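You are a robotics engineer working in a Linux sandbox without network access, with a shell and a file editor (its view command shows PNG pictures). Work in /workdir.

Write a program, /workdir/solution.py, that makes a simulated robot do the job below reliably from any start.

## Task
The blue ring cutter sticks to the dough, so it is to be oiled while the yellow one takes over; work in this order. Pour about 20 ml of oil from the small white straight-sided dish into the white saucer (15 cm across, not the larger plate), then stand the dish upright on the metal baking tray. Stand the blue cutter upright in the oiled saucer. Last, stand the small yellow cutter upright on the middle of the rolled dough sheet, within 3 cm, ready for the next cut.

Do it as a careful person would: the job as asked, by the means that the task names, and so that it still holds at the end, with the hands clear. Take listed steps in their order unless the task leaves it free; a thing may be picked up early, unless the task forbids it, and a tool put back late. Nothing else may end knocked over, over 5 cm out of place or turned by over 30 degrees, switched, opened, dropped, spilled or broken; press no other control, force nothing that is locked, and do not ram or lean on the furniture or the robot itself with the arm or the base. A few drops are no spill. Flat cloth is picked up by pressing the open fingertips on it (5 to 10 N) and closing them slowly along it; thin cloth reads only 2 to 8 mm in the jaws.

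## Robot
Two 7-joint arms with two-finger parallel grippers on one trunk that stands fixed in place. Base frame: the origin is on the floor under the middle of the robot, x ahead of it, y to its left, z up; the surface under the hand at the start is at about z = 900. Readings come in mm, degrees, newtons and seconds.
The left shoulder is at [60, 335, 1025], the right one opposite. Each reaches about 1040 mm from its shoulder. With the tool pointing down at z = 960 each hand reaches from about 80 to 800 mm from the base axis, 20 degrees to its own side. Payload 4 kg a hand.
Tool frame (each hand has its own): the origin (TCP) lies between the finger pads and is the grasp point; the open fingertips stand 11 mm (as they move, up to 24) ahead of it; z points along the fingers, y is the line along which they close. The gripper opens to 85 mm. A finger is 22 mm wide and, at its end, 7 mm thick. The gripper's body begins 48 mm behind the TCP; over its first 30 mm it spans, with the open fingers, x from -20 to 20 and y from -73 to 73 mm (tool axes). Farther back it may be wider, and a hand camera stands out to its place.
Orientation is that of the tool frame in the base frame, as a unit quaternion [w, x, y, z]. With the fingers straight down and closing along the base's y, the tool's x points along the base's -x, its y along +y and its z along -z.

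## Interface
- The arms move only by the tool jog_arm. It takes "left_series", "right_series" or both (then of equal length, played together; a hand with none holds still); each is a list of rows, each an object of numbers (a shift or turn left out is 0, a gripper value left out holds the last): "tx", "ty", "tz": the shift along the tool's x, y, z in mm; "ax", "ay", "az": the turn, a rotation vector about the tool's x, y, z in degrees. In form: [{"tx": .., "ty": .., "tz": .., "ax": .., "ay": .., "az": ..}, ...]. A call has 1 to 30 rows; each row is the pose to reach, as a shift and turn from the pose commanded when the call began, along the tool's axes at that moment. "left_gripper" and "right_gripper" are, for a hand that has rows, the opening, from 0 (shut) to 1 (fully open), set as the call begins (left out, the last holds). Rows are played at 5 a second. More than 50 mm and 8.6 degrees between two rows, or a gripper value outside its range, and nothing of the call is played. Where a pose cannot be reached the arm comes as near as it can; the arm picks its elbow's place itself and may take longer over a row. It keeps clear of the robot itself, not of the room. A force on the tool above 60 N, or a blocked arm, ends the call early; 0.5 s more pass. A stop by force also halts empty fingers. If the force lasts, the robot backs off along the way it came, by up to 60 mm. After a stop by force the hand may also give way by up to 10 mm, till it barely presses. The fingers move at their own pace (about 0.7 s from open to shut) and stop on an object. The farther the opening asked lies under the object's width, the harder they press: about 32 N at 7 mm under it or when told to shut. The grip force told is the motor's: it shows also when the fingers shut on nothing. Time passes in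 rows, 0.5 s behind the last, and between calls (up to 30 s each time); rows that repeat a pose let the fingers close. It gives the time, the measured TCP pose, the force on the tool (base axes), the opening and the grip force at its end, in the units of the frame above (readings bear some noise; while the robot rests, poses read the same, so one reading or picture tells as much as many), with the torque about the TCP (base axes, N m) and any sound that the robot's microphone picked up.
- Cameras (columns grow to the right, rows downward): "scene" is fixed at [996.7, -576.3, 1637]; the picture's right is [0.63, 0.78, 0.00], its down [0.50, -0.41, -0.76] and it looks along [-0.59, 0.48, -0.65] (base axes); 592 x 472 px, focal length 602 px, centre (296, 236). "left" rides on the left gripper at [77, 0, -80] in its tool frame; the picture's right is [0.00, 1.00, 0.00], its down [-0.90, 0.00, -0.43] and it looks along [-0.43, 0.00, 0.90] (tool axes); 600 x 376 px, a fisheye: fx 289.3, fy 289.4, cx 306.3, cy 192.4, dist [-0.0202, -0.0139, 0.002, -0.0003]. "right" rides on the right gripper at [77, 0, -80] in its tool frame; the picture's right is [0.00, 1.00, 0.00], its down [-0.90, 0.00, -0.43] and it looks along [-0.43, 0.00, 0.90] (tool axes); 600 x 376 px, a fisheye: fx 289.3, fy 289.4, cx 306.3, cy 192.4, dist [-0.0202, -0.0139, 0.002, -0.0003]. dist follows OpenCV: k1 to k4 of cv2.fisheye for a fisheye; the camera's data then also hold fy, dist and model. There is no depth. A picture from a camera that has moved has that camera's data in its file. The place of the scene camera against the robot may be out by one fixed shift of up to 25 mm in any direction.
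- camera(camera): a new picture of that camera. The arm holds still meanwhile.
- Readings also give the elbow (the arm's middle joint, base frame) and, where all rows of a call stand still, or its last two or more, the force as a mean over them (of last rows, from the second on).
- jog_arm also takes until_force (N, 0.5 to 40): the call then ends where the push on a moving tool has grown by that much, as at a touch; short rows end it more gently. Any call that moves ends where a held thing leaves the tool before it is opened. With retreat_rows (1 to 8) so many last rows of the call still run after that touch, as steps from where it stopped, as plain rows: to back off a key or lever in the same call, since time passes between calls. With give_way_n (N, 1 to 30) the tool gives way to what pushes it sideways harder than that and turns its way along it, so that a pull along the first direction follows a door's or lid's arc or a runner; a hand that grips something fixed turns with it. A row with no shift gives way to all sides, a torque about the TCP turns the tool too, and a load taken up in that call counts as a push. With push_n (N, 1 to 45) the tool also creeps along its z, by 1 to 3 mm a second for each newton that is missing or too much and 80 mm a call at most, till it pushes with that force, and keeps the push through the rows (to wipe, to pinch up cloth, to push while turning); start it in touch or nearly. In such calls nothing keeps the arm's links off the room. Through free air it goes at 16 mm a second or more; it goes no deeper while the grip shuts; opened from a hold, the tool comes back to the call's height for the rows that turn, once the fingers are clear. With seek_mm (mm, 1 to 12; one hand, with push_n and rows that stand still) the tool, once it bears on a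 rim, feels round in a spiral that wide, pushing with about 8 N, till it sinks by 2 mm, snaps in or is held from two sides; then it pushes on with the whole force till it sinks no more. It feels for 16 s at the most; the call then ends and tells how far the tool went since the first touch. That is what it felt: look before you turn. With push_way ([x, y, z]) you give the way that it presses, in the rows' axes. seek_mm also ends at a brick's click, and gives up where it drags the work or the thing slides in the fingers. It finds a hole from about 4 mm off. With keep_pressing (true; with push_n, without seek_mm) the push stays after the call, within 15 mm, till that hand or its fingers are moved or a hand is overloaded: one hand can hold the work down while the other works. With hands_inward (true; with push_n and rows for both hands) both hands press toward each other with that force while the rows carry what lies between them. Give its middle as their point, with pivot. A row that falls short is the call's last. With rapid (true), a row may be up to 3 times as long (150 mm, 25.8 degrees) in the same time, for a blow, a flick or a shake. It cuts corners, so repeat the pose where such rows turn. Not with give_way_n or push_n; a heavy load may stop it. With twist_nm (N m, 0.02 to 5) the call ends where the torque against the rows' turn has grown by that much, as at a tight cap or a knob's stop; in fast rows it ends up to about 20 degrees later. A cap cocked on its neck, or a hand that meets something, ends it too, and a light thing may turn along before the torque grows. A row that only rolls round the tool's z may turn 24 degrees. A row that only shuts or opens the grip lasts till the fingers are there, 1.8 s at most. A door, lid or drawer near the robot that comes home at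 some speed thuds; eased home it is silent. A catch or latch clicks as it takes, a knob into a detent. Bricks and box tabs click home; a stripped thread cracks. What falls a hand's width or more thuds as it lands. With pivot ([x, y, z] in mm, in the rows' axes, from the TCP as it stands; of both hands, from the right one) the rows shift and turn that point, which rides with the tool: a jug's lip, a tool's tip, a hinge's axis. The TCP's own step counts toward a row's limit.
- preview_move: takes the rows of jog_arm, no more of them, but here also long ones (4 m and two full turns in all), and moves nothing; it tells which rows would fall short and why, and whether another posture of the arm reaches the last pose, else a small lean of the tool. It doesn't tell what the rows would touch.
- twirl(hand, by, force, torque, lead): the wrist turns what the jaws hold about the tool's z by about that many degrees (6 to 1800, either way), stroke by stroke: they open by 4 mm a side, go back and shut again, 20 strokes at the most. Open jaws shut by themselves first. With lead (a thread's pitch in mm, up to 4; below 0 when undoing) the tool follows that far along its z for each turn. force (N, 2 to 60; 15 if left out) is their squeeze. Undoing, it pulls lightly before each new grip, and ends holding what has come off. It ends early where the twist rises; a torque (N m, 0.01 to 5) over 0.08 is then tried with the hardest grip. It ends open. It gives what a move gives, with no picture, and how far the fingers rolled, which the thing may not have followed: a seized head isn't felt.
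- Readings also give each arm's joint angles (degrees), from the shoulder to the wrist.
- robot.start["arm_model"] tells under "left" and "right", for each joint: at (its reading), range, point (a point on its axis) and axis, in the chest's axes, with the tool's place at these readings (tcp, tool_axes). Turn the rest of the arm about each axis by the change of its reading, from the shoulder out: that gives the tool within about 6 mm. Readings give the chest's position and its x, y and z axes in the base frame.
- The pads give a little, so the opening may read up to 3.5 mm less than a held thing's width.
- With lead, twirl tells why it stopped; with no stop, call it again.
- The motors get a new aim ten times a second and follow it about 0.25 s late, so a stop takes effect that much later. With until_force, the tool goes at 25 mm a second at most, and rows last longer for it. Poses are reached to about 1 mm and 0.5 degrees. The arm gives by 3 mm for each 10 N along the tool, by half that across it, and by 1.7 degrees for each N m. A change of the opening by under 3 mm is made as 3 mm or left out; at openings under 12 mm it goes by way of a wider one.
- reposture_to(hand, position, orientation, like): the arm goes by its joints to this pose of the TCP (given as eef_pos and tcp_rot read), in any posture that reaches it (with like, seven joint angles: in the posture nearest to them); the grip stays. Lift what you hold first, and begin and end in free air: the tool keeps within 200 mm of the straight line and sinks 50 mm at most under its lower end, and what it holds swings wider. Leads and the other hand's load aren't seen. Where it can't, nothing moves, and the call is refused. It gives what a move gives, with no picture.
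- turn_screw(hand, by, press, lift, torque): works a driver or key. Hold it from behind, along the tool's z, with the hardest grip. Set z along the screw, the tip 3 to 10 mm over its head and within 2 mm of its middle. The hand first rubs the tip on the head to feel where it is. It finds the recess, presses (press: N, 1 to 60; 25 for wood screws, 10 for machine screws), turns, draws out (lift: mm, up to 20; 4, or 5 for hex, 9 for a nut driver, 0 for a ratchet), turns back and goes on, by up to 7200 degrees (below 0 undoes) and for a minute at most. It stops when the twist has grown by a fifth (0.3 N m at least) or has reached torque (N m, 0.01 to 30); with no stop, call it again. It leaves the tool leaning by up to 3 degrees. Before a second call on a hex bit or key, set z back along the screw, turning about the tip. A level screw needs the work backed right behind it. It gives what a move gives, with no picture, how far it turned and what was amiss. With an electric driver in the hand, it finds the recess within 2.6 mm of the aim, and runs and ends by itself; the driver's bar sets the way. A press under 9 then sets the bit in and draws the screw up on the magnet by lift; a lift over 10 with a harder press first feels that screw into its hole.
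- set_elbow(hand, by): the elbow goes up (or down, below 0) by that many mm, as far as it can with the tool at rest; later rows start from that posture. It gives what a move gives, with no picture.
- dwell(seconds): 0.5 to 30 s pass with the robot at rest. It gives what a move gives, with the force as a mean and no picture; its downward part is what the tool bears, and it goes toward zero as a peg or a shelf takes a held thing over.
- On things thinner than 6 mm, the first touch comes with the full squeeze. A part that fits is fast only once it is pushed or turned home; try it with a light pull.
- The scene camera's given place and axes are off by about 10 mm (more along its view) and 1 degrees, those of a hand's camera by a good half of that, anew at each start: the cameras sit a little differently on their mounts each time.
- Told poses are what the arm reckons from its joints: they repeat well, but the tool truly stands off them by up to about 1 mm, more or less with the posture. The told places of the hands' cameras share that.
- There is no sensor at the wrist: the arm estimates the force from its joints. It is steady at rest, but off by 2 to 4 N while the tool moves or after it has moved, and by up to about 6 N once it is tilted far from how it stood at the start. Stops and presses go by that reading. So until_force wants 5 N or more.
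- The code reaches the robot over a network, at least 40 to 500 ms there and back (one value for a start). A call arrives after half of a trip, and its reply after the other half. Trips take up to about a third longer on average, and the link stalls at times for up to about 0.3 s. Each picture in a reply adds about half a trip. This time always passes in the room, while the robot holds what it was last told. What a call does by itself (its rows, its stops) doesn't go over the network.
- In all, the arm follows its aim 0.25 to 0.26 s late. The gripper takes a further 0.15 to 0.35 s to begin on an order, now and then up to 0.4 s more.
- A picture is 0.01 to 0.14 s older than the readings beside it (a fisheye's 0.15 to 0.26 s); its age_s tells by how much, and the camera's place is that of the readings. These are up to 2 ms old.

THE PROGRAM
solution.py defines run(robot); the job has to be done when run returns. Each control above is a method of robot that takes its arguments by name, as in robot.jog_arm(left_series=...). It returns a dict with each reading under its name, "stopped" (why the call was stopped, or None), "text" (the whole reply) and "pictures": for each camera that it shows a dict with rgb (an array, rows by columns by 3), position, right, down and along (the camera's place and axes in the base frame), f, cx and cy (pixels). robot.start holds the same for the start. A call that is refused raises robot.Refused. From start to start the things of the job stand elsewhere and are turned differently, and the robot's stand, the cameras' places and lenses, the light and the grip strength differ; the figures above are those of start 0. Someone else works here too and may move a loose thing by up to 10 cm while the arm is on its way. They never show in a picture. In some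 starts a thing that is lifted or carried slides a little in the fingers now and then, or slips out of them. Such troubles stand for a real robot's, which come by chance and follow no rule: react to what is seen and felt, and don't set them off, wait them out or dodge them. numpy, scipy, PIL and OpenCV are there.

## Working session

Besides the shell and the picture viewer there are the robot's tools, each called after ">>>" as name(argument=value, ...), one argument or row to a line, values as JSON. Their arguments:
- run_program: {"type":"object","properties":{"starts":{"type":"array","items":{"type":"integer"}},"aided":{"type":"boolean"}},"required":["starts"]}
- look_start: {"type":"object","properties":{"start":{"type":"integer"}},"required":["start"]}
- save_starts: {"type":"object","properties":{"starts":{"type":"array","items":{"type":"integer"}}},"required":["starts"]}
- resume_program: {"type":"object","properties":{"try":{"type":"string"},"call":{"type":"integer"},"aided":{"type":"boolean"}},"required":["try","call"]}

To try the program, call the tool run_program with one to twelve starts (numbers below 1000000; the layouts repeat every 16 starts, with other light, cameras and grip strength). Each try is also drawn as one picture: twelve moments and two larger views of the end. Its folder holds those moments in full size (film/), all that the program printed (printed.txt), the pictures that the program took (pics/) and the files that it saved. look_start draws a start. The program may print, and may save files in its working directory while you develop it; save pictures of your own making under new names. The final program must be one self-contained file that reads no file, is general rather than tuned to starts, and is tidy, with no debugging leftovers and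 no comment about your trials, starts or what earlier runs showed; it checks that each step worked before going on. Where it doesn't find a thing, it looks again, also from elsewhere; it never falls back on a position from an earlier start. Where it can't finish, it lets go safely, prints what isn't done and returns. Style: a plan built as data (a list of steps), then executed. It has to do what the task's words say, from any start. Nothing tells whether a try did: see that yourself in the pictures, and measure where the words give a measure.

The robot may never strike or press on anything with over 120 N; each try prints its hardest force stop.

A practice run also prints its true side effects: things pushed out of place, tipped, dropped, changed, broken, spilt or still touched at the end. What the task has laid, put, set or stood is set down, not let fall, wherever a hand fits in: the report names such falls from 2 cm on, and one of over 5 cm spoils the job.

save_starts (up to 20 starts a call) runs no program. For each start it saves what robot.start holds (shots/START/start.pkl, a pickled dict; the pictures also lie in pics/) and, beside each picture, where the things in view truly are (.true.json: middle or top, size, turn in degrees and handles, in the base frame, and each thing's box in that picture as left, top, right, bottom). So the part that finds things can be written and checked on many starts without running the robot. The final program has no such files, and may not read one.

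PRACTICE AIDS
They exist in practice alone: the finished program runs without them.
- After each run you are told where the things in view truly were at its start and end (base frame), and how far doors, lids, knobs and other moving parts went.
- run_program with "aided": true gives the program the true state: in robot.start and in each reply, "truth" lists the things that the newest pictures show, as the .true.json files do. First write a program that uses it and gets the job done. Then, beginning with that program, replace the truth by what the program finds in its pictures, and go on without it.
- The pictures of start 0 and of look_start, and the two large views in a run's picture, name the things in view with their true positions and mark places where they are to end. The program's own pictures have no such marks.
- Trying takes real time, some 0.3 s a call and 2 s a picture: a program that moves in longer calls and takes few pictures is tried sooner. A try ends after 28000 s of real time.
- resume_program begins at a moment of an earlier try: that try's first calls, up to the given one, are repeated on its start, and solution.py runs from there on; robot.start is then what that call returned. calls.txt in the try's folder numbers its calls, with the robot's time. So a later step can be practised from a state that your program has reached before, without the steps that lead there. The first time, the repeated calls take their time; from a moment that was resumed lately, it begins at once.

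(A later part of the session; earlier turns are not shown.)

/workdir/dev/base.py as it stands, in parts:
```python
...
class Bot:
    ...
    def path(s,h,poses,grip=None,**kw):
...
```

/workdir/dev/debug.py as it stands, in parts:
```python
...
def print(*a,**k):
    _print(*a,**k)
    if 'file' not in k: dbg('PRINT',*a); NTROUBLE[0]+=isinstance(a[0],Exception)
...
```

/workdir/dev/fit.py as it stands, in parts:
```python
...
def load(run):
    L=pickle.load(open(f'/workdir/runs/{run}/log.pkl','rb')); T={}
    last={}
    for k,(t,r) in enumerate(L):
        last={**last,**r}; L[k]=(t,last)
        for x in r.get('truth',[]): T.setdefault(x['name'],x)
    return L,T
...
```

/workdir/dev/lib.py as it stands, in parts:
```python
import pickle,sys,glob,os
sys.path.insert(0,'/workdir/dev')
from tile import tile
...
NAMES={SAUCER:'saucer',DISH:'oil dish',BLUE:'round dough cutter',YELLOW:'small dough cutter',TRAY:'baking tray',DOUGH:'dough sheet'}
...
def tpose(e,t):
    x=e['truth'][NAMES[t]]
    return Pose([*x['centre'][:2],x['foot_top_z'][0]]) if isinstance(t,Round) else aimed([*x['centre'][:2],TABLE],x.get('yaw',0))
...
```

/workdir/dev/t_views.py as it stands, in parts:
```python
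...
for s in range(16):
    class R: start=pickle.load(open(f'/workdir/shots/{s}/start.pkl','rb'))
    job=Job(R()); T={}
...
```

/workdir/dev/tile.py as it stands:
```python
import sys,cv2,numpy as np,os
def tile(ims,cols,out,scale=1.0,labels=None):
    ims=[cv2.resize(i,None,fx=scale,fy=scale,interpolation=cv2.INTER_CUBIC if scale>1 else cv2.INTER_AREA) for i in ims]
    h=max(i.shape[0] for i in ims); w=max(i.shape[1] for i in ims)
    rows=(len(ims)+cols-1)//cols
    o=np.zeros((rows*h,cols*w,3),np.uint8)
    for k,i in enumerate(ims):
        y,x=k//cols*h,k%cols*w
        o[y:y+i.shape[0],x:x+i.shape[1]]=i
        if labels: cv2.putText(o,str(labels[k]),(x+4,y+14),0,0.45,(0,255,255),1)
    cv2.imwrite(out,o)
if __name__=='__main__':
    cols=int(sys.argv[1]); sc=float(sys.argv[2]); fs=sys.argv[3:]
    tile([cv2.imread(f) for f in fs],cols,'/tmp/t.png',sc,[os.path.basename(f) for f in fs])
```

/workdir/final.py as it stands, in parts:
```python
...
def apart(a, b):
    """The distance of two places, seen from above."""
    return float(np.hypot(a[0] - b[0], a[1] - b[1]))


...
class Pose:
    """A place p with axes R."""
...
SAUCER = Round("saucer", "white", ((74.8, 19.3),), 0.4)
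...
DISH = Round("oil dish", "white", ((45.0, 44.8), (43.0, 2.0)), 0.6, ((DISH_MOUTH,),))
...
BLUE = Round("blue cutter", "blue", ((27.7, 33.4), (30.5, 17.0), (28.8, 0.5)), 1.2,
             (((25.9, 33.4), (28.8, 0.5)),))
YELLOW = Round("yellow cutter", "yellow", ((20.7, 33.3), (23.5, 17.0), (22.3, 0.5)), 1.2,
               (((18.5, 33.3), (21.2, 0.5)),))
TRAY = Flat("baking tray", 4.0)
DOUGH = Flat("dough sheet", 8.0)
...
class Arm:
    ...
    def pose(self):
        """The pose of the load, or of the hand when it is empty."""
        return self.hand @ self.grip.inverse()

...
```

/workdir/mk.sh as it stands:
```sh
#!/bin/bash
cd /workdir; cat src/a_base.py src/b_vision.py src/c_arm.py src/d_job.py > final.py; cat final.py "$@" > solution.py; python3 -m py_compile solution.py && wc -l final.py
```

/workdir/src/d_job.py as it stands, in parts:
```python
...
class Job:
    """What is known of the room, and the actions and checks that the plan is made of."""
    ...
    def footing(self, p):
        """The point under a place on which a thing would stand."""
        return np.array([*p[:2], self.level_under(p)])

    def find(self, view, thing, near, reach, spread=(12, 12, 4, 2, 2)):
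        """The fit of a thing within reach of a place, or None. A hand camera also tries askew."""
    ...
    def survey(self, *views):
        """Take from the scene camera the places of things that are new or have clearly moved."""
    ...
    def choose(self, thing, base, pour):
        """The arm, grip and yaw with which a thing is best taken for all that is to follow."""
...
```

>>> save_starts(
  starts=[160,161,162,163,164,165,166,167,168,169,170,171,172,173,174,175,176,177,178,179],
)

```text
shots/160: start.pkl, pics/000_scene.true.json, pics/000_right.true.json, pics/000_left.true.json
shots/161: start.pkl, pics/000_scene.true.json, pics/000_right.true.json, pics/000_left.true.json
shots/162: start.pkl, pics/000_scene.true.json, pics/000_right.true.json, pics/000_left.true.json
shots/163: start.pkl, pics/000_scene.true.json, pics/000_right.true.json, pics/000_left.true.json
shots/164: start.pkl, pics/000_scene.true.json, pics/000_right.true.json, pics/000_left.true.json
shots/165: start.pkl, pics/000_scene.true.json, pics/000_right.true.json, pics/000_left.true.json
shots/166: start.pkl, pics/000_scene.true.json, pics/000_right.true.json, pics/000_left.true.json
shots/167: start.pkl, pics/000_scene.true.json, pics/000_right.true.json, pics/000_left.true.json
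shots/168: start.pkl, pics/000_scene.true.json, pics/000_right.true.json, pics/000_left.true.json
shots/169: start.pkl, pics/000_scene.true.json, pics/000_right.true.json, pics/000_left.true.json
shots/170: start.pkl, pics/000_scene.true.json, pics/000_right.true.json, pics/000_left.true.json
shots/171: start.pkl, pics/000_scene.true.json, pics/000_right.true.json, pics/000_left.true.json
shots/172: start.pkl, pics/000_scene.true.json, pics/000_right.true.json, pics/000_left.true.json
shots/173: start.pkl, pics/000_scene.true.json, pics/000_right.true.json, pics/000_left.true.json
shots/174: start.pkl, pics/000_scene.true.json, pics/000_right.true.json, pics/000_left.true.json
shots/175: start.pkl, pics/000_scene.true.json, pics/000_right.true.json, pics/000_left.true.json
shots/176: start.pkl, pics/000_scene.true.json, pics/000_right.true.json, pics/000_left.true.json
shots/177: start.pkl, pics/000_scene.true.json, pics/000_right.true.json, pics/000_left.true.json
shots/178: start.pkl, pics/000_scene.true.json, pics/000_right.true.json, pics/000_left.true.json
shots/179: start.pkl, pics/000_scene.true.json, pics/000_right.true.json, pics/000_left.true.json
```

>>> save_starts(
  starts=[180,181,182,183,184,185,186,187,188,189,190,191,192,193,194,195,196,197,198,199],
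)

```text
shots/180: start.pkl, pics/000_scene.true.json, pics/000_right.true.json, pics/000_left.true.json
shots/181: start.pkl, pics/000_scene.true.json, pics/000_right.true.json, pics/000_left.true.json
shots/182: start.pkl, pics/000_scene.true.json, pics/000_right.true.json, pics/000_left.true.json
shots/183: start.pkl, pics/000_scene.true.json, pics/000_right.true.json, pics/000_left.true.json
shots/184: start.pkl, pics/000_scene.true.json, pics/000_right.true.json, pics/000_left.true.json
shots/185: start.pkl, pics/000_scene.true.json, pics/000_right.true.json, pics/000_left.true.json
shots/186: start.pkl, pics/000_scene.true.json, pics/000_right.true.json, pics/000_left.true.json
shots/187: start.pkl, pics/000_scene.true.json, pics/000_right.true.json, pics/000_left.true.json
shots/188: start.pkl, pics/000_scene.true.json, pics/000_right.true.json, pics/000_left.true.json
shots/189: start.pkl, pics/000_scene.true.json, pics/000_right.true.json, pics/000_left.true.json
shots/190: start.pkl, pics/000_scene.true.json, pics/000_right.true.json, pics/000_left.true.json
shots/191: start.pkl, pics/000_scene.true.json, pics/000_right.true.json, pics/000_left.true.json
shots/192: start.pkl, pics/000_scene.true.json, pics/000_right.true.json, pics/000_left.true.json
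shots/193: start.pkl, pics/000_scene.true.json, pics/000_right.true.json, pics/000_left.true.json
shots/194: start.pkl, pics/000_scene.true.json, pics/000_right.true.json, pics/000_left.true.json
shots/195: start.pkl, pics/000_scene.true.json, pics/000_right.true.json, pics/000_left.true.json
shots/196: start.pkl, pics/000_scene.true.json, pics/000_right.true.json, pics/000_left.true.json
shots/197: start.pkl, pics/000_scene.true.json, pics/000_right.true.json, pics/000_left.true.json
shots/198: start.pkl, pics/000_scene.true.json, pics/000_right.true.json, pics/000_left.true.json
shots/199: start.pkl, pics/000_scene.true.json, pics/000_right.true.json, pics/000_left.true.json
```

```bash
cd /workdir && cat > dev/t_plan.py <<'EOF'
import sys,json; sys.path.insert(0,'/workdir/dev')
from lib import *
def truth(s):
    T={}
    for x in json.load(open(f'/workdir/shots/{s%16}/pics/000_scene.true.json'))['things']: T.setdefault(x['name'],x)
    return {t:tpose({'truth':T},t) for t in NAMES}
E={}
for s in map(int,sys.argv[1:]):
    class R: start=pickle.load(open(f'/workdir/shots/{s}/start.pkl','rb'))
    job=Job(R()); W=truth(s); notes=[]
    def search(t): notes.append('search '+t.name[:6]); job.where[t]=W[t]
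    job.search=search
    def errs(tag):
        for t,p in job.where.items():
            d=apart(p.p,W[t].p); E.setdefault((tag,t.name),[]).append(d)
            if d>(75 if t is DOUGH else 55): notes.append('%s %s off %.0f'%(tag,t.name[:6],d))
    def ch(*a):
        try: return job.choose(*a)
        except Trouble as e: notes.append('INFEASIBLE '+a[0].name); return job.choose(*a)
    job.survey(job.first_view); errs('rough'); a0=ch(DISH,TRAY,True)[0]; a0.mount=np.zeros(6)
    v=job.first_view; S=W[SAUCER].p; job.where[SAUCER]=W[SAUCER]; f=job.find(v,SAUCER,S,130,(30,30,30,0,0))
    if f: job.scene_mount=np.r_[(S-f.pose.p)@v.pose.R,0,0,0]; job.where={SAUCER:W[SAUCER]}
    else: notes.append('no align')
    job.survey(v); errs('fine')
    for t,b,p in ((DISH,TRAY,True),(BLUE,SAUCER,False),(YELLOW,DOUGH,False)):
        a,g,y=ch(t,b,p); job.where[t]=Pose(job.footing(job.where[b].p))
    if notes: print(s,notes,flush=True)
for k,a in E.items(): print(k,len(a),np.percentile(a,[50,90,100]).round())
EOF
(OMP_NUM_THREADS=1 python3 dev/t_plan.py $(seq 100 149) > /tmp/a.txt 2>&1 &  OMP_NUM_THREADS=1 python3 dev/t_plan.py $(seq 150 199) > /tmp/b.txt 2>&1; wait); cat /tmp/a.txt /tmp/b.txt
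```

```text
102 ['search yellow']
118 ['rough baking off 114']
148 ['rough baking off 61']
('rough', 'saucer') 50 [16. 26. 35.]
('rough', 'baking tray') 50 [ 19.  33. 114.]
('rough', 'dough sheet') 50 [24. 44. 55.]
('rough', 'oil dish') 50 [16. 26. 36.]
('rough', 'blue cutter') 50 [15. 23. 34.]
('rough', 'yellow cutter') 49 [17. 29. 34.]
('fine', 'saucer') 50 [0. 0. 0.]
('fine', 'baking tray') 50 [ 7. 12. 20.]
('fine', 'dough sheet') 50 [11. 36. 46.]
('fine', 'oil dish') 50 [ 3.  5. 10.]
('fine', 'blue cutter') 50 [ 4. 11. 15.]
('fine', 'yellow cutter') 49 [3. 8. 9.]
158 ['search yellow']
162 ['fine baking off 470']
164 ['search baking', 'search baking']
('rough', 'saucer') 50 [13. 26. 34.]
('rough', 'baking tray') 49 [21. 36. 42.]
('rough', 'dough sheet') 50 [28. 41. 74.]
('rough', 'oil dish') 50 [13. 22. 34.]
('rough', 'blue cutter') 50 [14. 26. 37.]
('rough', 'yellow cutter') 49 [14. 28. 38.]
('fine', 'saucer') 50 [0. 0. 0.]
('fine', 'baking tray') 49 [  5.  15. 470.]
('fine', 'dough sheet') 50 [11. 32. 48.]
('fine', 'oil dish') 50 [ 3.  5. 13.]
('fine', 'blue cutter') 50 [ 4. 11. 24.]
('fine', 'yellow cutter') 49 [ 3.  7. 11.]
```

```bash
cd /workdir && cp final.py final_022.py && ./mk.sh dev/debug.py
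```

```text
1503 final.py
```

>>> run_program(
  starts=[1011,44,102,118,158,162,164,21],
  aided=true,
)

```text
start 1011: the program crashed; ended at 45 s after 16 calls; force stops 0; side effects: none; picture: runs/029_start1011/film.png
truly, at the start (base frame, mm): oil dish middle [589.0, -107.0, 923.0], turned 160.0 degrees; saucer middle [434.0, -464.0, 910.0], turned 126.0 degrees; baking tray middle [505.0, 170.0, 909.0], turned -90.0 degrees; round dough cutter middle [752.0, -232.0, 925.0], turned -83.0 degrees; small dough cutter middle [585.0, -491.0, 917.0], turned 105.0 degrees; dough sheet middle [839.0, -266.0, 904.0]
truly, at the end (base frame, mm): oil dish middle [589.0, -107.0, 923.0], turned 160.0 degrees; saucer middle [434.0, -464.0, 910.0], turned 126.0 degrees; baking tray middle [505.0, 170.0, 909.0], turned -90.0 degrees; round dough cutter middle [752.0, -232.0, 925.0], turned -83.0 degrees; small dough cutter middle [585.0, -491.0, 917.0], turned 105.0 degrees; dough sheet middle [839.0, -266.0, 904.0]; dough scrap middle [702.0, -345.0, 904.0]; dough round middle [734.0, -364.0, 905.0]; dough round middle [724.0, -304.0, 906.0]
Traceback (most recent call last):
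  File "solution.py", line 1569, in run
    try: _run(Proxy(robot))
         ~~~~^^^^^^^^^^^^^^
  File "solution.py", line 1499, in run
    while remaining and perform(job, remaining[0]):
                        ~~~~~~~^^^^^^^^^^^^^^^^^^^
  File "solution.py", line 1489, in perform
    if attempt(job.robot, step.action, job, *step.arguments) and (
       ~~~~~~~^^^^^^^^^^^^^^^^^^^^^^^^^^^^^^^^^^^^^^^^^^^^^^
  File "solution.py", line 1479, in attempt
    result = action(*arguments)
  File "solution.py", line 1379, in look_round
    self.ready(self.choose(DISH, TRAY, pour=True)[0])
    ~~~~~~~~~~^^^^^^^^^^^^^^^^^^^^^^^^^^^^^^^^^^^^^^^
  File "solution.py", line 1057, in ready
    self.calibrate(arm)
    ~~~~~~~~~~~~~~^^^^^
  File "solution.py", line 1080, in calibrate
    joint = fit(views, SAUCER, guess, spread=(15, 15, 0, 0, 0), windows=(28, 14, 7, 4, 2, 2),
  File "solution.py", line 1541, in f
    r=g(*a,**k); after(r,*a,**k); return r
                 ~~~~~^^^^^^^^^^
TypeError: _fit() missing 1 required positional argument: 'sp'

start 44: the program crashed; ended at 36 s after 13 calls; force stops 0; side effects: none; picture: runs/029_start44/film.png
truly, at the start (base frame, mm): oil dish middle [540.0, 56.0, 923.0], turned 165.0 degrees; saucer middle [434.0, -100.0, 910.0], turned -98.0 degrees; baking tray middle [505.0, 320.0, 909.0], turned -90.0 degrees; round dough cutter middle [752.0, -82.0, 925.0], turned -83.0 degrees; small dough cutter middle [613.0, -125.0, 917.0], turned 86.0 degrees; dough sheet middle [839.0, -116.0, 904.0]
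truly, at the end (base frame, mm): oil dish middle [540.0, 56.0, 923.0], turned 165.0 degrees; saucer middle [434.0, -100.0, 910.0], turned -98.0 degrees; baking tray middle [505.0, 320.0, 909.0], turned -90.0 degrees; round dough cutter middle [752.0, -82.0, 925.0], turned -83.0 degrees; small dough cutter middle [613.0, -125.0, 917.0], turned 86.0 degrees; dough sheet middle [839.0, -116.0, 904.0]; dough scrap middle [702.0, -195.0, 904.0]; dough round middle [724.0, -154.0, 906.0]; dough round middle [734.0, -214.0, 905.0]
Traceback (most recent call last):
  File "solution.py", line 1569, in run
    try: _run(Proxy(robot))
         ~~~~^^^^^^^^^^^^^^
  File "solution.py", line 1499, in run
    while remaining and perform(job, remaining[0]):
                        ~~~~~~~^^^^^^^^^^^^^^^^^^^
  File "solution.py", line 1489, in perform
    if attempt(job.robot, step.action, job, *step.arguments) and (
       ~~~~~~~^^^^^^^^^^^^^^^^^^^^^^^^^^^^^^^^^^^^^^^^^^^^^^
  File "solution.py", line 1479, in attempt
    result = action(*arguments)
  File "solution.py", line 1379, in look_round
    self.ready(self.choose(DISH, TRAY, pour=True)[0])
    ~~~~~~~~~~^^^^^^^^^^^^^^^^^^^^^^^^^^^^^^^^^^^^^^^
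  File "solution.py", line 1057, in ready
    self.calibrate(arm)
    ~~~~~~~~~~~~~~^^^^^
  File "solution.py", line 1080, in calibrate
    joint = fit(views, SAUCER, guess, spread=(15, 15, 0, 0, 0), windows=(28, 14, 7, 4, 2, 2),
  File "solution.py", line 1541, in f
    r=g(*a,**k); after(r,*a,**k); return r
                 ~~~~~^^^^^^^^^^
TypeError: _fit() missing 1 required positional argument: 'sp'

start 102: the program crashed; ended at 38 s after 13 calls; force stops 0; side effects: none; picture: runs/029_start102/film.png
truly, at the start (base frame, mm): oil dish middle [518.0, 61.0, 923.0], turned -83.0 degrees; saucer middle [481.0, -93.0, 910.0], turned -89.0 degrees; baking tray middle [455.0, 320.0, 909.0], turned -90.0 degrees; round dough cutter middle [702.0, -82.0, 925.0], turned -83.0 degrees; small dough cutter middle [331.0, -379.0, 917.0], turned 13.0 degrees; dough sheet middle [789.0, -116.0, 904.0]
truly, at the end (base frame, mm): oil dish middle [518.0, 61.0, 923.0], turned -83.0 degrees; saucer middle [481.0, -93.0, 910.0], turned -89.0 degrees; baking tray middle [455.0, 320.0, 909.0], turned -90.0 degrees; round dough cutter middle [702.0, -82.0, 925.0], turned -83.0 degrees; small dough cutter middle [331.0, -379.0, 917.0], turned 13.0 degrees; dough sheet middle [789.0, -116.0, 904.0]; dough round middle [674.0, -154.0, 906.0]; dough scrap middle [652.0, -195.0, 904.0]; dough round middle [684.0, -214.0, 905.0]; silicone baking mat middle [850.0, -100.0, 900.0], its own corners [[599.0, 250.0, 900.0], [598.0, -450.0, 900.0], [1101.0, -450.0, 900.0], [1102.0, 250.0, 900.0]], 99% lying open; top left chest drawer middle [548.0, 575.0, 780.0], slid to 0.0 (shut 0.0, open 475.0)
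truly, parts that move: top left chest drawer slides from 0 (shut) to 475 (open) mm: 0 at the start, 0 to 0 on the way, 0 at the end
Traceback (most recent call last):
  File "solution.py", line 1569, in run
    try: _run(Proxy(robot))
         ~~~~^^^^^^^^^^^^^^
  File "solution.py", line 1499, in run
    while remaining and perform(job, remaining[0]):
                        ~~~~~~~^^^^^^^^^^^^^^^^^^^
  File "solution.py", line 1489, in perform
    if attempt(job.robot, step.action, job, *step.arguments) and (
       ~~~~~~~^^^^^^^^^^^^^^^^^^^^^^^^^^^^^^^^^^^^^^^^^^^^^^
  File "solution.py", line 1479, in attempt
    result = action(*arguments)
  File "solution.py", line 1379, in look_round
    self.ready(self.choose(DISH, TRAY, pour=True)[0])
    ~~~~~~~~~~^^^^^^^^^^^^^^^^^^^^^^^^^^^^^^^^^^^^^^^
  File "solution.py", line 1057, in ready
    self.calibrate(arm)
    ~~~~~~~~~~~~~~^^^^^
  File "solution.py", line 1080, in calibrate
    joint = fit(views, SAUCER, guess, spread=(15, 15, 0, 0, 0), windows=(28, 14, 7, 4, 2, 2),
  File "solution.py", line 1541, in f
    r=g(*a,**k); after(r,*a,**k); return r
                 ~~~~~^^^^^^^^^^
TypeError: _fit() missing 1 required positional argument: 'sp'

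start 118: the program crashed; ended at 49 s after 16 calls; force stops 0; side effects: none; picture: runs/029_start118/film.png
truly, at the start (base frame, mm): oil dish middle [518.0, 61.0, 923.0], turned -83.0 degrees; saucer middle [481.0, -93.0, 910.0], turned -89.0 degrees; baking tray middle [455.0, 320.0, 909.0], turned -90.0 degrees; round dough cutter middle [702.0, -82.0, 925.0], turned -83.0 degrees; small dough cutter middle [331.0, -379.0, 917.0], turned 13.0 degrees; dough sheet middle [789.0, -116.0, 904.0]; dough scrap middle [652.0, -195.0, 904.0]; dough round middle [674.0, -154.0, 906.0]; dough round middle [684.0, -214.0, 905.0]
truly, at the end (base frame, mm): oil dish middle [518.0, 61.0, 923.0], turned -83.0 degrees; saucer middle [481.0, -93.0, 910.0], turned -89.0 degrees; baking tray middle [455.0, 320.0, 909.0], turned -90.0 degrees; round dough cutter middle [702.0, -82.0, 925.0], turned -83.0 degrees; small dough cutter middle [331.0, -379.0, 917.0], turned 13.0 degrees; dough sheet middle [789.0, -116.0, 904.0]; dough scrap middle [652.0, -195.0, 904.0]; dough round middle [674.0, -154.0, 906.0]; dough round middle [684.0, -214.0, 905.0]; large dough cutter middle [660.0, -700.0, 917.0], turned -40.0 degrees; silicone baking mat middle [850.0, -100.0, 900.0], its own corners [[599.0, 250.0, 900.0], [598.0, -450.0, 900.0], [1101.0, -450.0, 900.0], [1102.0, 250.0, 900.0]], 99% lying open
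truly, parts that move: top left chest drawer slides from 0 (shut) to 475 (open) mm: 0 at the start, 0 to 0 on the way, 0 at the end
Traceback (most recent call last):
  File "solution.py", line 1569, in run
    try: _run(Proxy(robot))
         ~~~~^^^^^^^^^^^^^^
  File "solution.py", line 1499, in run
    while remaining and perform(job, remaining[0]):
                        ~~~~~~~^^^^^^^^^^^^^^^^^^^
  File "solution.py", line 1489, in perform
    if attempt(job.robot, step.action, job, *step.arguments) and (
       ~~~~~~~^^^^^^^^^^^^^^^^^^^^^^^^^^^^^^^^^^^^^^^^^^^^^^
  File "solution.py", line 1479, in attempt
    result = action(*arguments)
  File "solution.py", line 1379, in look_round
    self.ready(self.choose(DISH, TRAY, pour=True)[0])
    ~~~~~~~~~~^^^^^^^^^^^^^^^^^^^^^^^^^^^^^^^^^^^^^^^
  File "solution.py", line 1057, in ready
    self.calibrate(arm)
    ~~~~~~~~~~~~~~^^^^^
  File "solution.py", line 1080, in calibrate
    joint = fit(views, SAUCER, guess, spread=(15, 15, 0, 0, 0), windows=(28, 14, 7, 4, 2, 2),
  File "solution.py", line 1541, in f
    r=g(*a,**k); after(r,*a,**k); return r
                 ~~~~~^^^^^^^^^^
TypeError: _fit() missing 1 required positional argument: 'sp'

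start 158: the program crashed; ended at 48 s after 16 calls; force stops 0; side effects: none; picture: runs/029_start158/film.png
truly, at the start (base frame, mm): oil dish middle [432.0, -46.0, 923.0], turned 74.0 degrees; saucer middle [527.0, -247.0, 910.0], turned 90.0 degrees; baking tray middle [505.0, 220.0, 909.0], turned -90.0 degrees; round dough cutter middle [752.0, -182.0, 925.0], turned -83.0 degrees; small dough cutter middle [422.0, -505.0, 917.0], turned -114.0 degrees; dough sheet middle [839.0, -216.0, 904.0]
truly, at the end (base frame, mm): oil dish middle [432.0, -46.0, 923.0], turned 74.0 degrees; saucer middle [527.0, -247.0, 910.0], turned 90.0 degrees; baking tray middle [505.0, 220.0, 909.0], turned -90.0 degrees; round dough cutter middle [752.0, -182.0, 925.0], turned -83.0 degrees; small dough cutter middle [422.0, -505.0, 917.0], turned -114.0 degrees; dough sheet middle [839.0, -216.0, 904.0]; dough scrap middle [702.0, -295.0, 904.0]; dough round middle [724.0, -254.0, 906.0]; dough round middle [734.0, -314.0, 905.0]; silicone baking mat middle [900.0, -200.0, 900.0], its own corners [[649.0, 150.0, 900.0], [648.0, -550.0, 900.0], [1151.0, -550.0, 900.0], [1152.0, 150.0, 900.0]], 99% lying open
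Traceback (most recent call last):
  File "solution.py", line 1569, in run
    try: _run(Proxy(robot))
         ~~~~^^^^^^^^^^^^^^
  File "solution.py", line 1499, in run
    while remaining and perform(job, remaining[0]):
                        ~~~~~~~^^^^^^^^^^^^^^^^^^^
  File "solution.py", line 1489, in perform
    if attempt(job.robot, step.action, job, *step.arguments) and (
       ~~~~~~~^^^^^^^^^^^^^^^^^^^^^^^^^^^^^^^^^^^^^^^^^^^^^^
  File "solution.py", line 1479, in attempt
    result = action(*arguments)
  File "solution.py", line 1379, in look_round
    self.ready(self.choose(DISH, TRAY, pour=True)[0])
    ~~~~~~~~~~^^^^^^^^^^^^^^^^^^^^^^^^^^^^^^^^^^^^^^^
  File "solution.py", line 1057, in ready
    self.calibrate(arm)
    ~~~~~~~~~~~~~~^^^^^
  File "solution.py", line 1080, in calibrate
    joint = fit(views, SAUCER, guess, spread=(15, 15, 0, 0, 0), windows=(28, 14, 7, 4, 2, 2),
  File "solution.py", line 1541, in f
    r=g(*a,**k); after(r,*a,**k); return r
                 ~~~~~^^^^^^^^^^
TypeError: _fit() missing 1 required positional argument: 'sp'

start 162: the program crashed; ended at 47 s after 16 calls; force stops 0; side effects: none; picture: runs/029_start162/film.png
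truly, at the start (base frame, mm): oil dish middle [290.0, 58.0, 923.0], turned -171.0 degrees; saucer middle [360.0, -148.0, 910.0], turned 177.0 degrees; baking tray middle [316.0, 360.0, 909.0], turned -89.0 degrees; round dough cutter middle [602.0, -82.0, 925.0], turned -83.0 degrees; small dough cutter middle [308.0, -438.0, 917.0], turned -128.0 degrees; dough sheet middle [689.0, -116.0, 904.0]; dough scrap middle [552.0, -195.0, 904.0]; dough round middle [584.0, -214.0, 905.0]; dough round middle [574.0, -154.0, 906.0]; rolling pin middle [730.0, 340.0, 928.0], turned 2.0 degrees; silicone baking mat middle [750.0, -100.0, 900.0], its own corners [[499.0, 250.0, 900.0], [498.0, -450.0, 900.0], [1001.0, -450.0, 900.0], [1002.0, 250.0, 900.0]], 99% lying open
truly, at the end (base frame, mm): oil dish middle [290.0, 58.0, 923.0], turned -171.0 degrees; saucer middle [360.0, -148.0, 910.0], turned 177.0 degrees; baking tray middle [316.0, 360.0, 909.0], turned -89.0 degrees; round dough cutter middle [602.0, -82.0, 925.0], turned -83.0 degrees; small dough cutter middle [308.0, -438.0, 917.0], turned -128.0 degrees; dough sheet middle [689.0, -116.0, 904.0]; dough scrap middle [552.0, -195.0, 904.0]; dough round middle [574.0, -154.0, 906.0]; dough round middle [584.0, -214.0, 905.0]; silicone baking mat middle [750.0, -100.0, 900.0], its own corners [[499.0, 250.0, 900.0], [498.0, -450.0, 900.0], [1001.0, -450.0, 900.0], [1002.0, 250.0, 900.0]], 99% lying open
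Traceback (most recent call last):
  File "solution.py", line 1569, in run
    try: _run(Proxy(robot))
         ~~~~^^^^^^^^^^^^^^
  File "solution.py", line 1499, in run
    while remaining and perform(job, remaining[0]):
                        ~~~~~~~^^^^^^^^^^^^^^^^^^^
  File "solution.py", line 1489, in perform
    if attempt(job.robot, step.action, job, *step.arguments) and (
       ~~~~~~~^^^^^^^^^^^^^^^^^^^^^^^^^^^^^^^^^^^^^^^^^^^^^^
  File "solution.py", line 1479, in attempt
    result = action(*arguments)
  File "solution.py", line 1379, in look_round
    self.ready(self.choose(DISH, TRAY, pour=True)[0])
    ~~~~~~~~~~^^^^^^^^^^^^^^^^^^^^^^^^^^^^^^^^^^^^^^^
  File "solution.py", line 1057, in ready
    self.calibrate(arm)
    ~~~~~~~~~~~~~~^^^^^
  File "solution.py", line 1080, in calibrate
    joint = fit(views, SAUCER, guess, spread=(15, 15, 0, 0, 0), windows=(28, 14, 7, 4, 2, 2),
  File "solution.py", line 1541, in f
    r=g(*a,**k); after(r,*a,**k); return r
                 ~~~~~^^^^^^^^^^
TypeError: _fit() missing 1 required positional argument: 'sp'

start 164: the program crashed; ended at 48 s after 16 calls; force stops 0; side effects: none; picture: runs/029_start164/film.png
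truly, at the start (base frame, mm): oil dish middle [473.0, 51.0, 923.0], turned -97.0 degrees; saucer middle [365.0, -129.0, 910.0], turned -13.0 degrees; baking tray middle [376.0, 351.0, 909.0], turned 97.0 degrees; round dough cutter middle [652.0, -82.0, 925.0], turned -83.0 degrees; small dough cutter middle [473.0, -395.0, 917.0], turned 26.0 degrees; dough sheet middle [739.0, -116.0, 904.0]; dough round middle [624.0, -154.0, 906.0]; dough scrap middle [602.0, -195.0, 904.0]; rolling pin middle [780.0, 340.0, 928.0], turned 2.0 degrees
truly, at the end (base frame, mm): oil dish middle [473.0, 51.0, 923.0], turned -97.0 degrees; saucer middle [365.0, -129.0, 910.0], turned -13.0 degrees; baking tray middle [376.0, 351.0, 909.0], turned 97.0 degrees; round dough cutter middle [652.0, -82.0, 925.0], turned -83.0 degrees; small dough cutter middle [473.0, -395.0, 917.0], turned 26.0 degrees; dough sheet middle [739.0, -116.0, 904.0]; dough scrap middle [602.0, -195.0, 904.0]; dough round middle [624.0, -154.0, 906.0]; dough round middle [634.0, -214.0, 905.0]
Traceback (most recent call last):
  File "solution.py", line 1569, in run
    try: _run(Proxy(robot))
         ~~~~^^^^^^^^^^^^^^
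  File "solution.py", line 1499, in run
    while remaining and perform(job, remaining[0]):
                        ~~~~~~~^^^^^^^^^^^^^^^^^^^
  File "solution.py", line 1489, in perform
    if attempt(job.robot, step.action, job, *step.arguments) and (
       ~~~~~~~^^^^^^^^^^^^^^^^^^^^^^^^^^^^^^^^^^^^^^^^^^^^^^
  File "solution.py", line 1479, in attempt
    result = action(*arguments)
  File "solution.py", line 1379, in look_round
    self.ready(self.choose(DISH, TRAY, pour=True)[0])
    ~~~~~~~~~~^^^^^^^^^^^^^^^^^^^^^^^^^^^^^^^^^^^^^^^
  File "solution.py", line 1057, in ready
    self.calibrate(arm)
    ~~~~~~~~~~~~~~^^^^^
  File "solution.py", line 1080, in calibrate
    joint = fit(views, SAUCER, guess, spread=(15, 15, 0, 0, 0), windows=(28, 14, 7, 4, 2, 2),
  File "solution.py", line 1541, in f
    r=g(*a,**k); after(r,*a,**k); return r
                 ~~~~~^^^^^^^^^^
TypeError: _fit() missing 1 required positional argument: 'sp'

start 21: the program crashed; ended at 52 s after 16 calls; force stops 0; side effects: none; picture: runs/029_start21/film.png
truly, at the start (base frame, mm): oil dish middle [420.0, 0.0, 923.0], turned -90.0 degrees; saucer middle [421.0, -134.0, 910.0], turned 90.0 degrees; baking tray middle [405.0, 270.0, 909.0], turned -90.0 degrees; round dough cutter middle [652.0, -132.0, 925.0], turned -83.0 degrees; small dough cutter middle [457.0, -393.0, 917.0], turned -97.0 degrees; dough sheet middle [739.0, -166.0, 904.0]; dough scrap middle [602.0, -245.0, 904.0]
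truly, at the end (base frame, mm): oil dish middle [420.0, 0.0, 923.0], turned -90.0 degrees; saucer middle [421.0, -134.0, 910.0], turned 90.0 degrees; baking tray middle [405.0, 270.0, 909.0], turned -90.0 degrees; round dough cutter middle [652.0, -132.0, 925.0], turned -83.0 degrees; small dough cutter middle [457.0, -393.0, 917.0], turned -97.0 degrees; dough sheet middle [739.0, -166.0, 904.0]; dough round middle [624.0, -204.0, 906.0]; dough scrap middle [602.0, -245.0, 904.0]; dough round middle [634.0, -264.0, 905.0]; silicone baking mat middle [800.0, -150.0, 900.0], its own corners [[549.0, 200.0, 900.0], [549.0, -500.0, 900.0], [1052.0, -500.0, 900.0], [1052.0, 200.0, 900.0]], 99% lying open; top left chest drawer middle [498.0, 525.0, 780.0], slid to 0.0 (shut 0.0, open 475.0)
truly, parts that move: top left chest drawer slides from 0 (shut) to 475 (open) mm: 0 at the start, 0 to 0 on the way, 0 at the end
Traceback (most recent call last):
  File "solution.py", line 1569, in run
    try: _run(Proxy(robot))
         ~~~~^^^^^^^^^^^^^^
  File "solution.py", line 1499, in run
    while remaining and perform(job, remaining[0]):
                        ~~~~~~~^^^^^^^^^^^^^^^^^^^
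  File "solution.py", line 1489, in perform
    if attempt(job.robot, step.action, job, *step.arguments) and (
       ~~~~~~~^^^^^^^^^^^^^^^^^^^^^^^^^^^^^^^^^^^^^^^^^^^^^^
  File "solution.py", line 1479, in attempt
    result = action(*arguments)
  File "solution.py", line 1379, in look_round
    self.ready(self.choose(DISH, TRAY, pour=True)[0])
    ~~~~~~~~~~^^^^^^^^^^^^^^^^^^^^^^^^^^^^^^^^^^^^^^^
  File "solution.py", line 1057, in ready
    self.calibrate(arm)
    ~~~~~~~~~~~~~~^^^^^
  File "solution.py", line 1080, in calibrate
    joint = fit(views, SAUCER, guess, spread=(15, 15, 0, 0, 0), windows=(28, 14, 7, 4, 2, 2),
  File "solution.py", line 1541, in f
    r=g(*a,**k); after(r,*a,**k); return r
                 ~~~~~^^^^^^^^^^
TypeError: _fit() missing 1 required positional argument: 'sp'
```

```bash
cd /workdir && cat dev/debug.py && cat mk.sh && wc -l src/*.py
```

```text
# ---- development wrapper (not part of the final program)
import pickle, time, functools, traceback
LOG=[]; NAMES={SAUCER:'saucer',DISH:'oil dish',BLUE:'round dough cutter',YELLOW:'small dough cutter',TRAY:'baking tray',DOUGH:'dough sheet'}
TR={}; DBG=open('debug.txt','w'); CLK=[0]; NPIC=[0]
def dbg(*a): print('%6.1f p%d'%(CLK[0],NPIC[0]),*a,file=DBG,flush=True)
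class Abort(BaseException): pass
LIMIT=[800,6]; NTROUBLE=[0]
class Proxy:
    def __init__(s,r): s._r=r; s.start=r.start; s.Refused=r.Refused; s.note('start',{},r.start)
    def note(s,n,k,rep):
        for x in rep.get('truth',[]) or []:
            if x['name'] in NAMES.values(): TR[x['name']]=x
        CLK[0]=rep.get('clock',CLK[0])
        if n=='camera':
            NPIC[0]+=1; a=[a for a in JOB[0].arms if a.side==k['camera']]
            a=a[0] if a else None
            LOG.append(dict(n=NPIC[0],cam=k['camera'],pic=rep['pictures'][k['camera']],truth=dict(TR),clock=CLK[0],scene_mount=JOB[0].scene_mount,bodies=[b for x in JOB[0].arms for b in x.bodies()] if not a else None,where={t.name:(p.p,p.R) for t,p in JOB[0].where.items()},
                arm=a and dict(hand=(a.hand.p,a.hand.R),grip=(a.grip.p,a.grip.R),load=a.load and a.load.name,opening=a.opening,mount=a.mount),stack=[f.name for f in traceback.extract_stack()][-9:-3]))
        if n=='set_elbow': dbg('   ELBOW',k,np.round(rep[k['hand']+'_joint angles']),np.round(rep[k['hand']+'_elbow']),rep['text'][:100].replace('\n',' '))
        if rep.get('stopped'): dbg('   stop:',rep['stopped'][:110],[np.round(rep[h+'_ft_force'],1).tolist() for h in('left','right') if h+'_series' in k])
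        if 'thud' in rep.get('text','') or 'sound' in rep.get('text',''): dbg('   SOUND',[l for l in rep['text'].split('\n') if 'thud' in l or 'sound' in l])
    def __getattr__(s,n):
        def f(**k):
            if CLK[0]>LIMIT[0] or NTROUBLE[0]>LIMIT[1]: raise Abort()
            rep=getattr(s._r,n)(**k); s.note(n,k,rep); return rep
        return f
def terr(thing,pose):
    t=TR.get(NAMES[thing])
    if not t: return ''
    if isinstance(thing,Flat): return 'err %s'%np.round(pose.p[:2]-t['centre'][:2],1)
    return 'err %s tilt %.1f/%s'%(np.round(pose.place([0,0,thing.height/2+.3])-t['centre'],1),pose.tilt,t.get('tilt'))
def hook(o,n,after):
    g=o[n] if isinstance(o,dict) else getattr(o,n)
    @functools.wraps(g)
    def f(*a,**k):
        r=g(*a,**k); after(r,*a,**k); return r
    o.__setitem__(n,f) if isinstance(o,dict) else setattr(o,n,f)
hook(Job,'find',lambda r,s,v,t,*a,**k: dbg('find',t.name,'scene' if v.fisheye is None else 'hand','NONE' if r is None else '%s sup %.2f seen %.2f %s'%(np.round(r.pose.p),r.support,r.seen,terr(t,r.pose))) if v.fisheye is not None or r is None or VERB else 0)
VERB=False
def _fit(r,views,t,g,sp,*a,**k):
    c=traceback.extract_stack()[-3].name
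    if c=='calibrate': dbg('calib sup %.2f'%r.support,np.round(r.mount,2),terr(t,r.pose))
hook(globals(),'fit',_fit)
def _held(r,v,t,hand,grip):
    g=hand@grip.inverse(); dbg('inhand',t.name,'sup %.2f seen %.2f'%(r.support,r.seen),'d',np.round(g.local(r.pose.p),1),np.round(turn_vector(g.R.T@r.pose.R)[:2],1),terr(t,r.pose))
hook(globals(),'fit_held',_held)
hook(globals(),'gauge_oil',lambda r,v,d: dbg('   gauge tilt %.1f'%d.tilt,r and round(r,1),'kept %.1f'%oil_kept(d.tilt)))
hook(globals(),'gauge_pool',lambda r,v,d: dbg('   pool',r and round(r,1),r and 'r %.2f'%np.interp(r,*POOL_VOLUME[::-1])))
hook(Job,'tilt_dish',lambda r,s,a,y,t,rate,*w: rate<1 and dbg('   poured at %.1f'%a.pose.tilt))
hook(Arm,'reaches',lambda r,a,p: r or dbg('   preview short'))
hook(Job,'choose',lambda r,s,t,*a,**k: dbg('choose',t.name,r[0].side,'lean %.0f'%-turn_vector(r[1].R)[1],'yaw-b %.0f'%wrap(r[2]-r[0].bearing(s.where[t].p))))
hook(Arm,'set_fingers',lambda r,a,o: dbg('fingers',o,'->',a.opening,'z %.1f'%a.hand.p[2],'q',np.round(a.joints)))
hook(Arm,'untwist',lambda r,a,g: dbg('UNTWIST',a.side,np.round(a.joints)))
hook(Job,'carry',lambda r,s,a,g: dbg('carried to',np.round(g.p),'yaw-b %.0f'%wrap(g.yaw-a.bearing(g.p)),'ease %.0f'%a.ease(a.hand),'q',np.round(a.joints)))
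hook(Job,'search',lambda r,s,t: dbg('SEARCHED',t.name))
JOB=[None]; hook(Job,'__init__',lambda r,s,*a: JOB.__setitem__(0,s))
_print=print
def print(*a,**k):
    _print(*a,**k)
    if 'file' not in k: dbg('PRINT',*a); NTROUBLE[0]+=isinstance(a[0],Exception)
_run=run
def run(robot):
    t0=time.time()
    try: _run(Proxy(robot))
    except Abort: _print('ABORTED (practice limit)')
    finally:
        dbg('real %.0f s'%(time.time()-t0))
        for e in LOG: e['pic']={**e['pic'],'rgb':cv2.imencode('.png',np.asarray(e['pic']['rgb']))[1]}
        pickle.dump(LOG,open('log.pkl','wb'))
#!/bin/bash
cd /workdir; cat src/a_base.py src/b_vision.py src/c_arm.py src/d_job.py > final.py; cat final.py "$@" > solution.py; python3 -m py_compile solution.py && wc -l final.py
  171 src/a_base.py
  412 src/b_vision.py
  257 src/c_arm.py
  663 src/d_job.py
 1503 total
```

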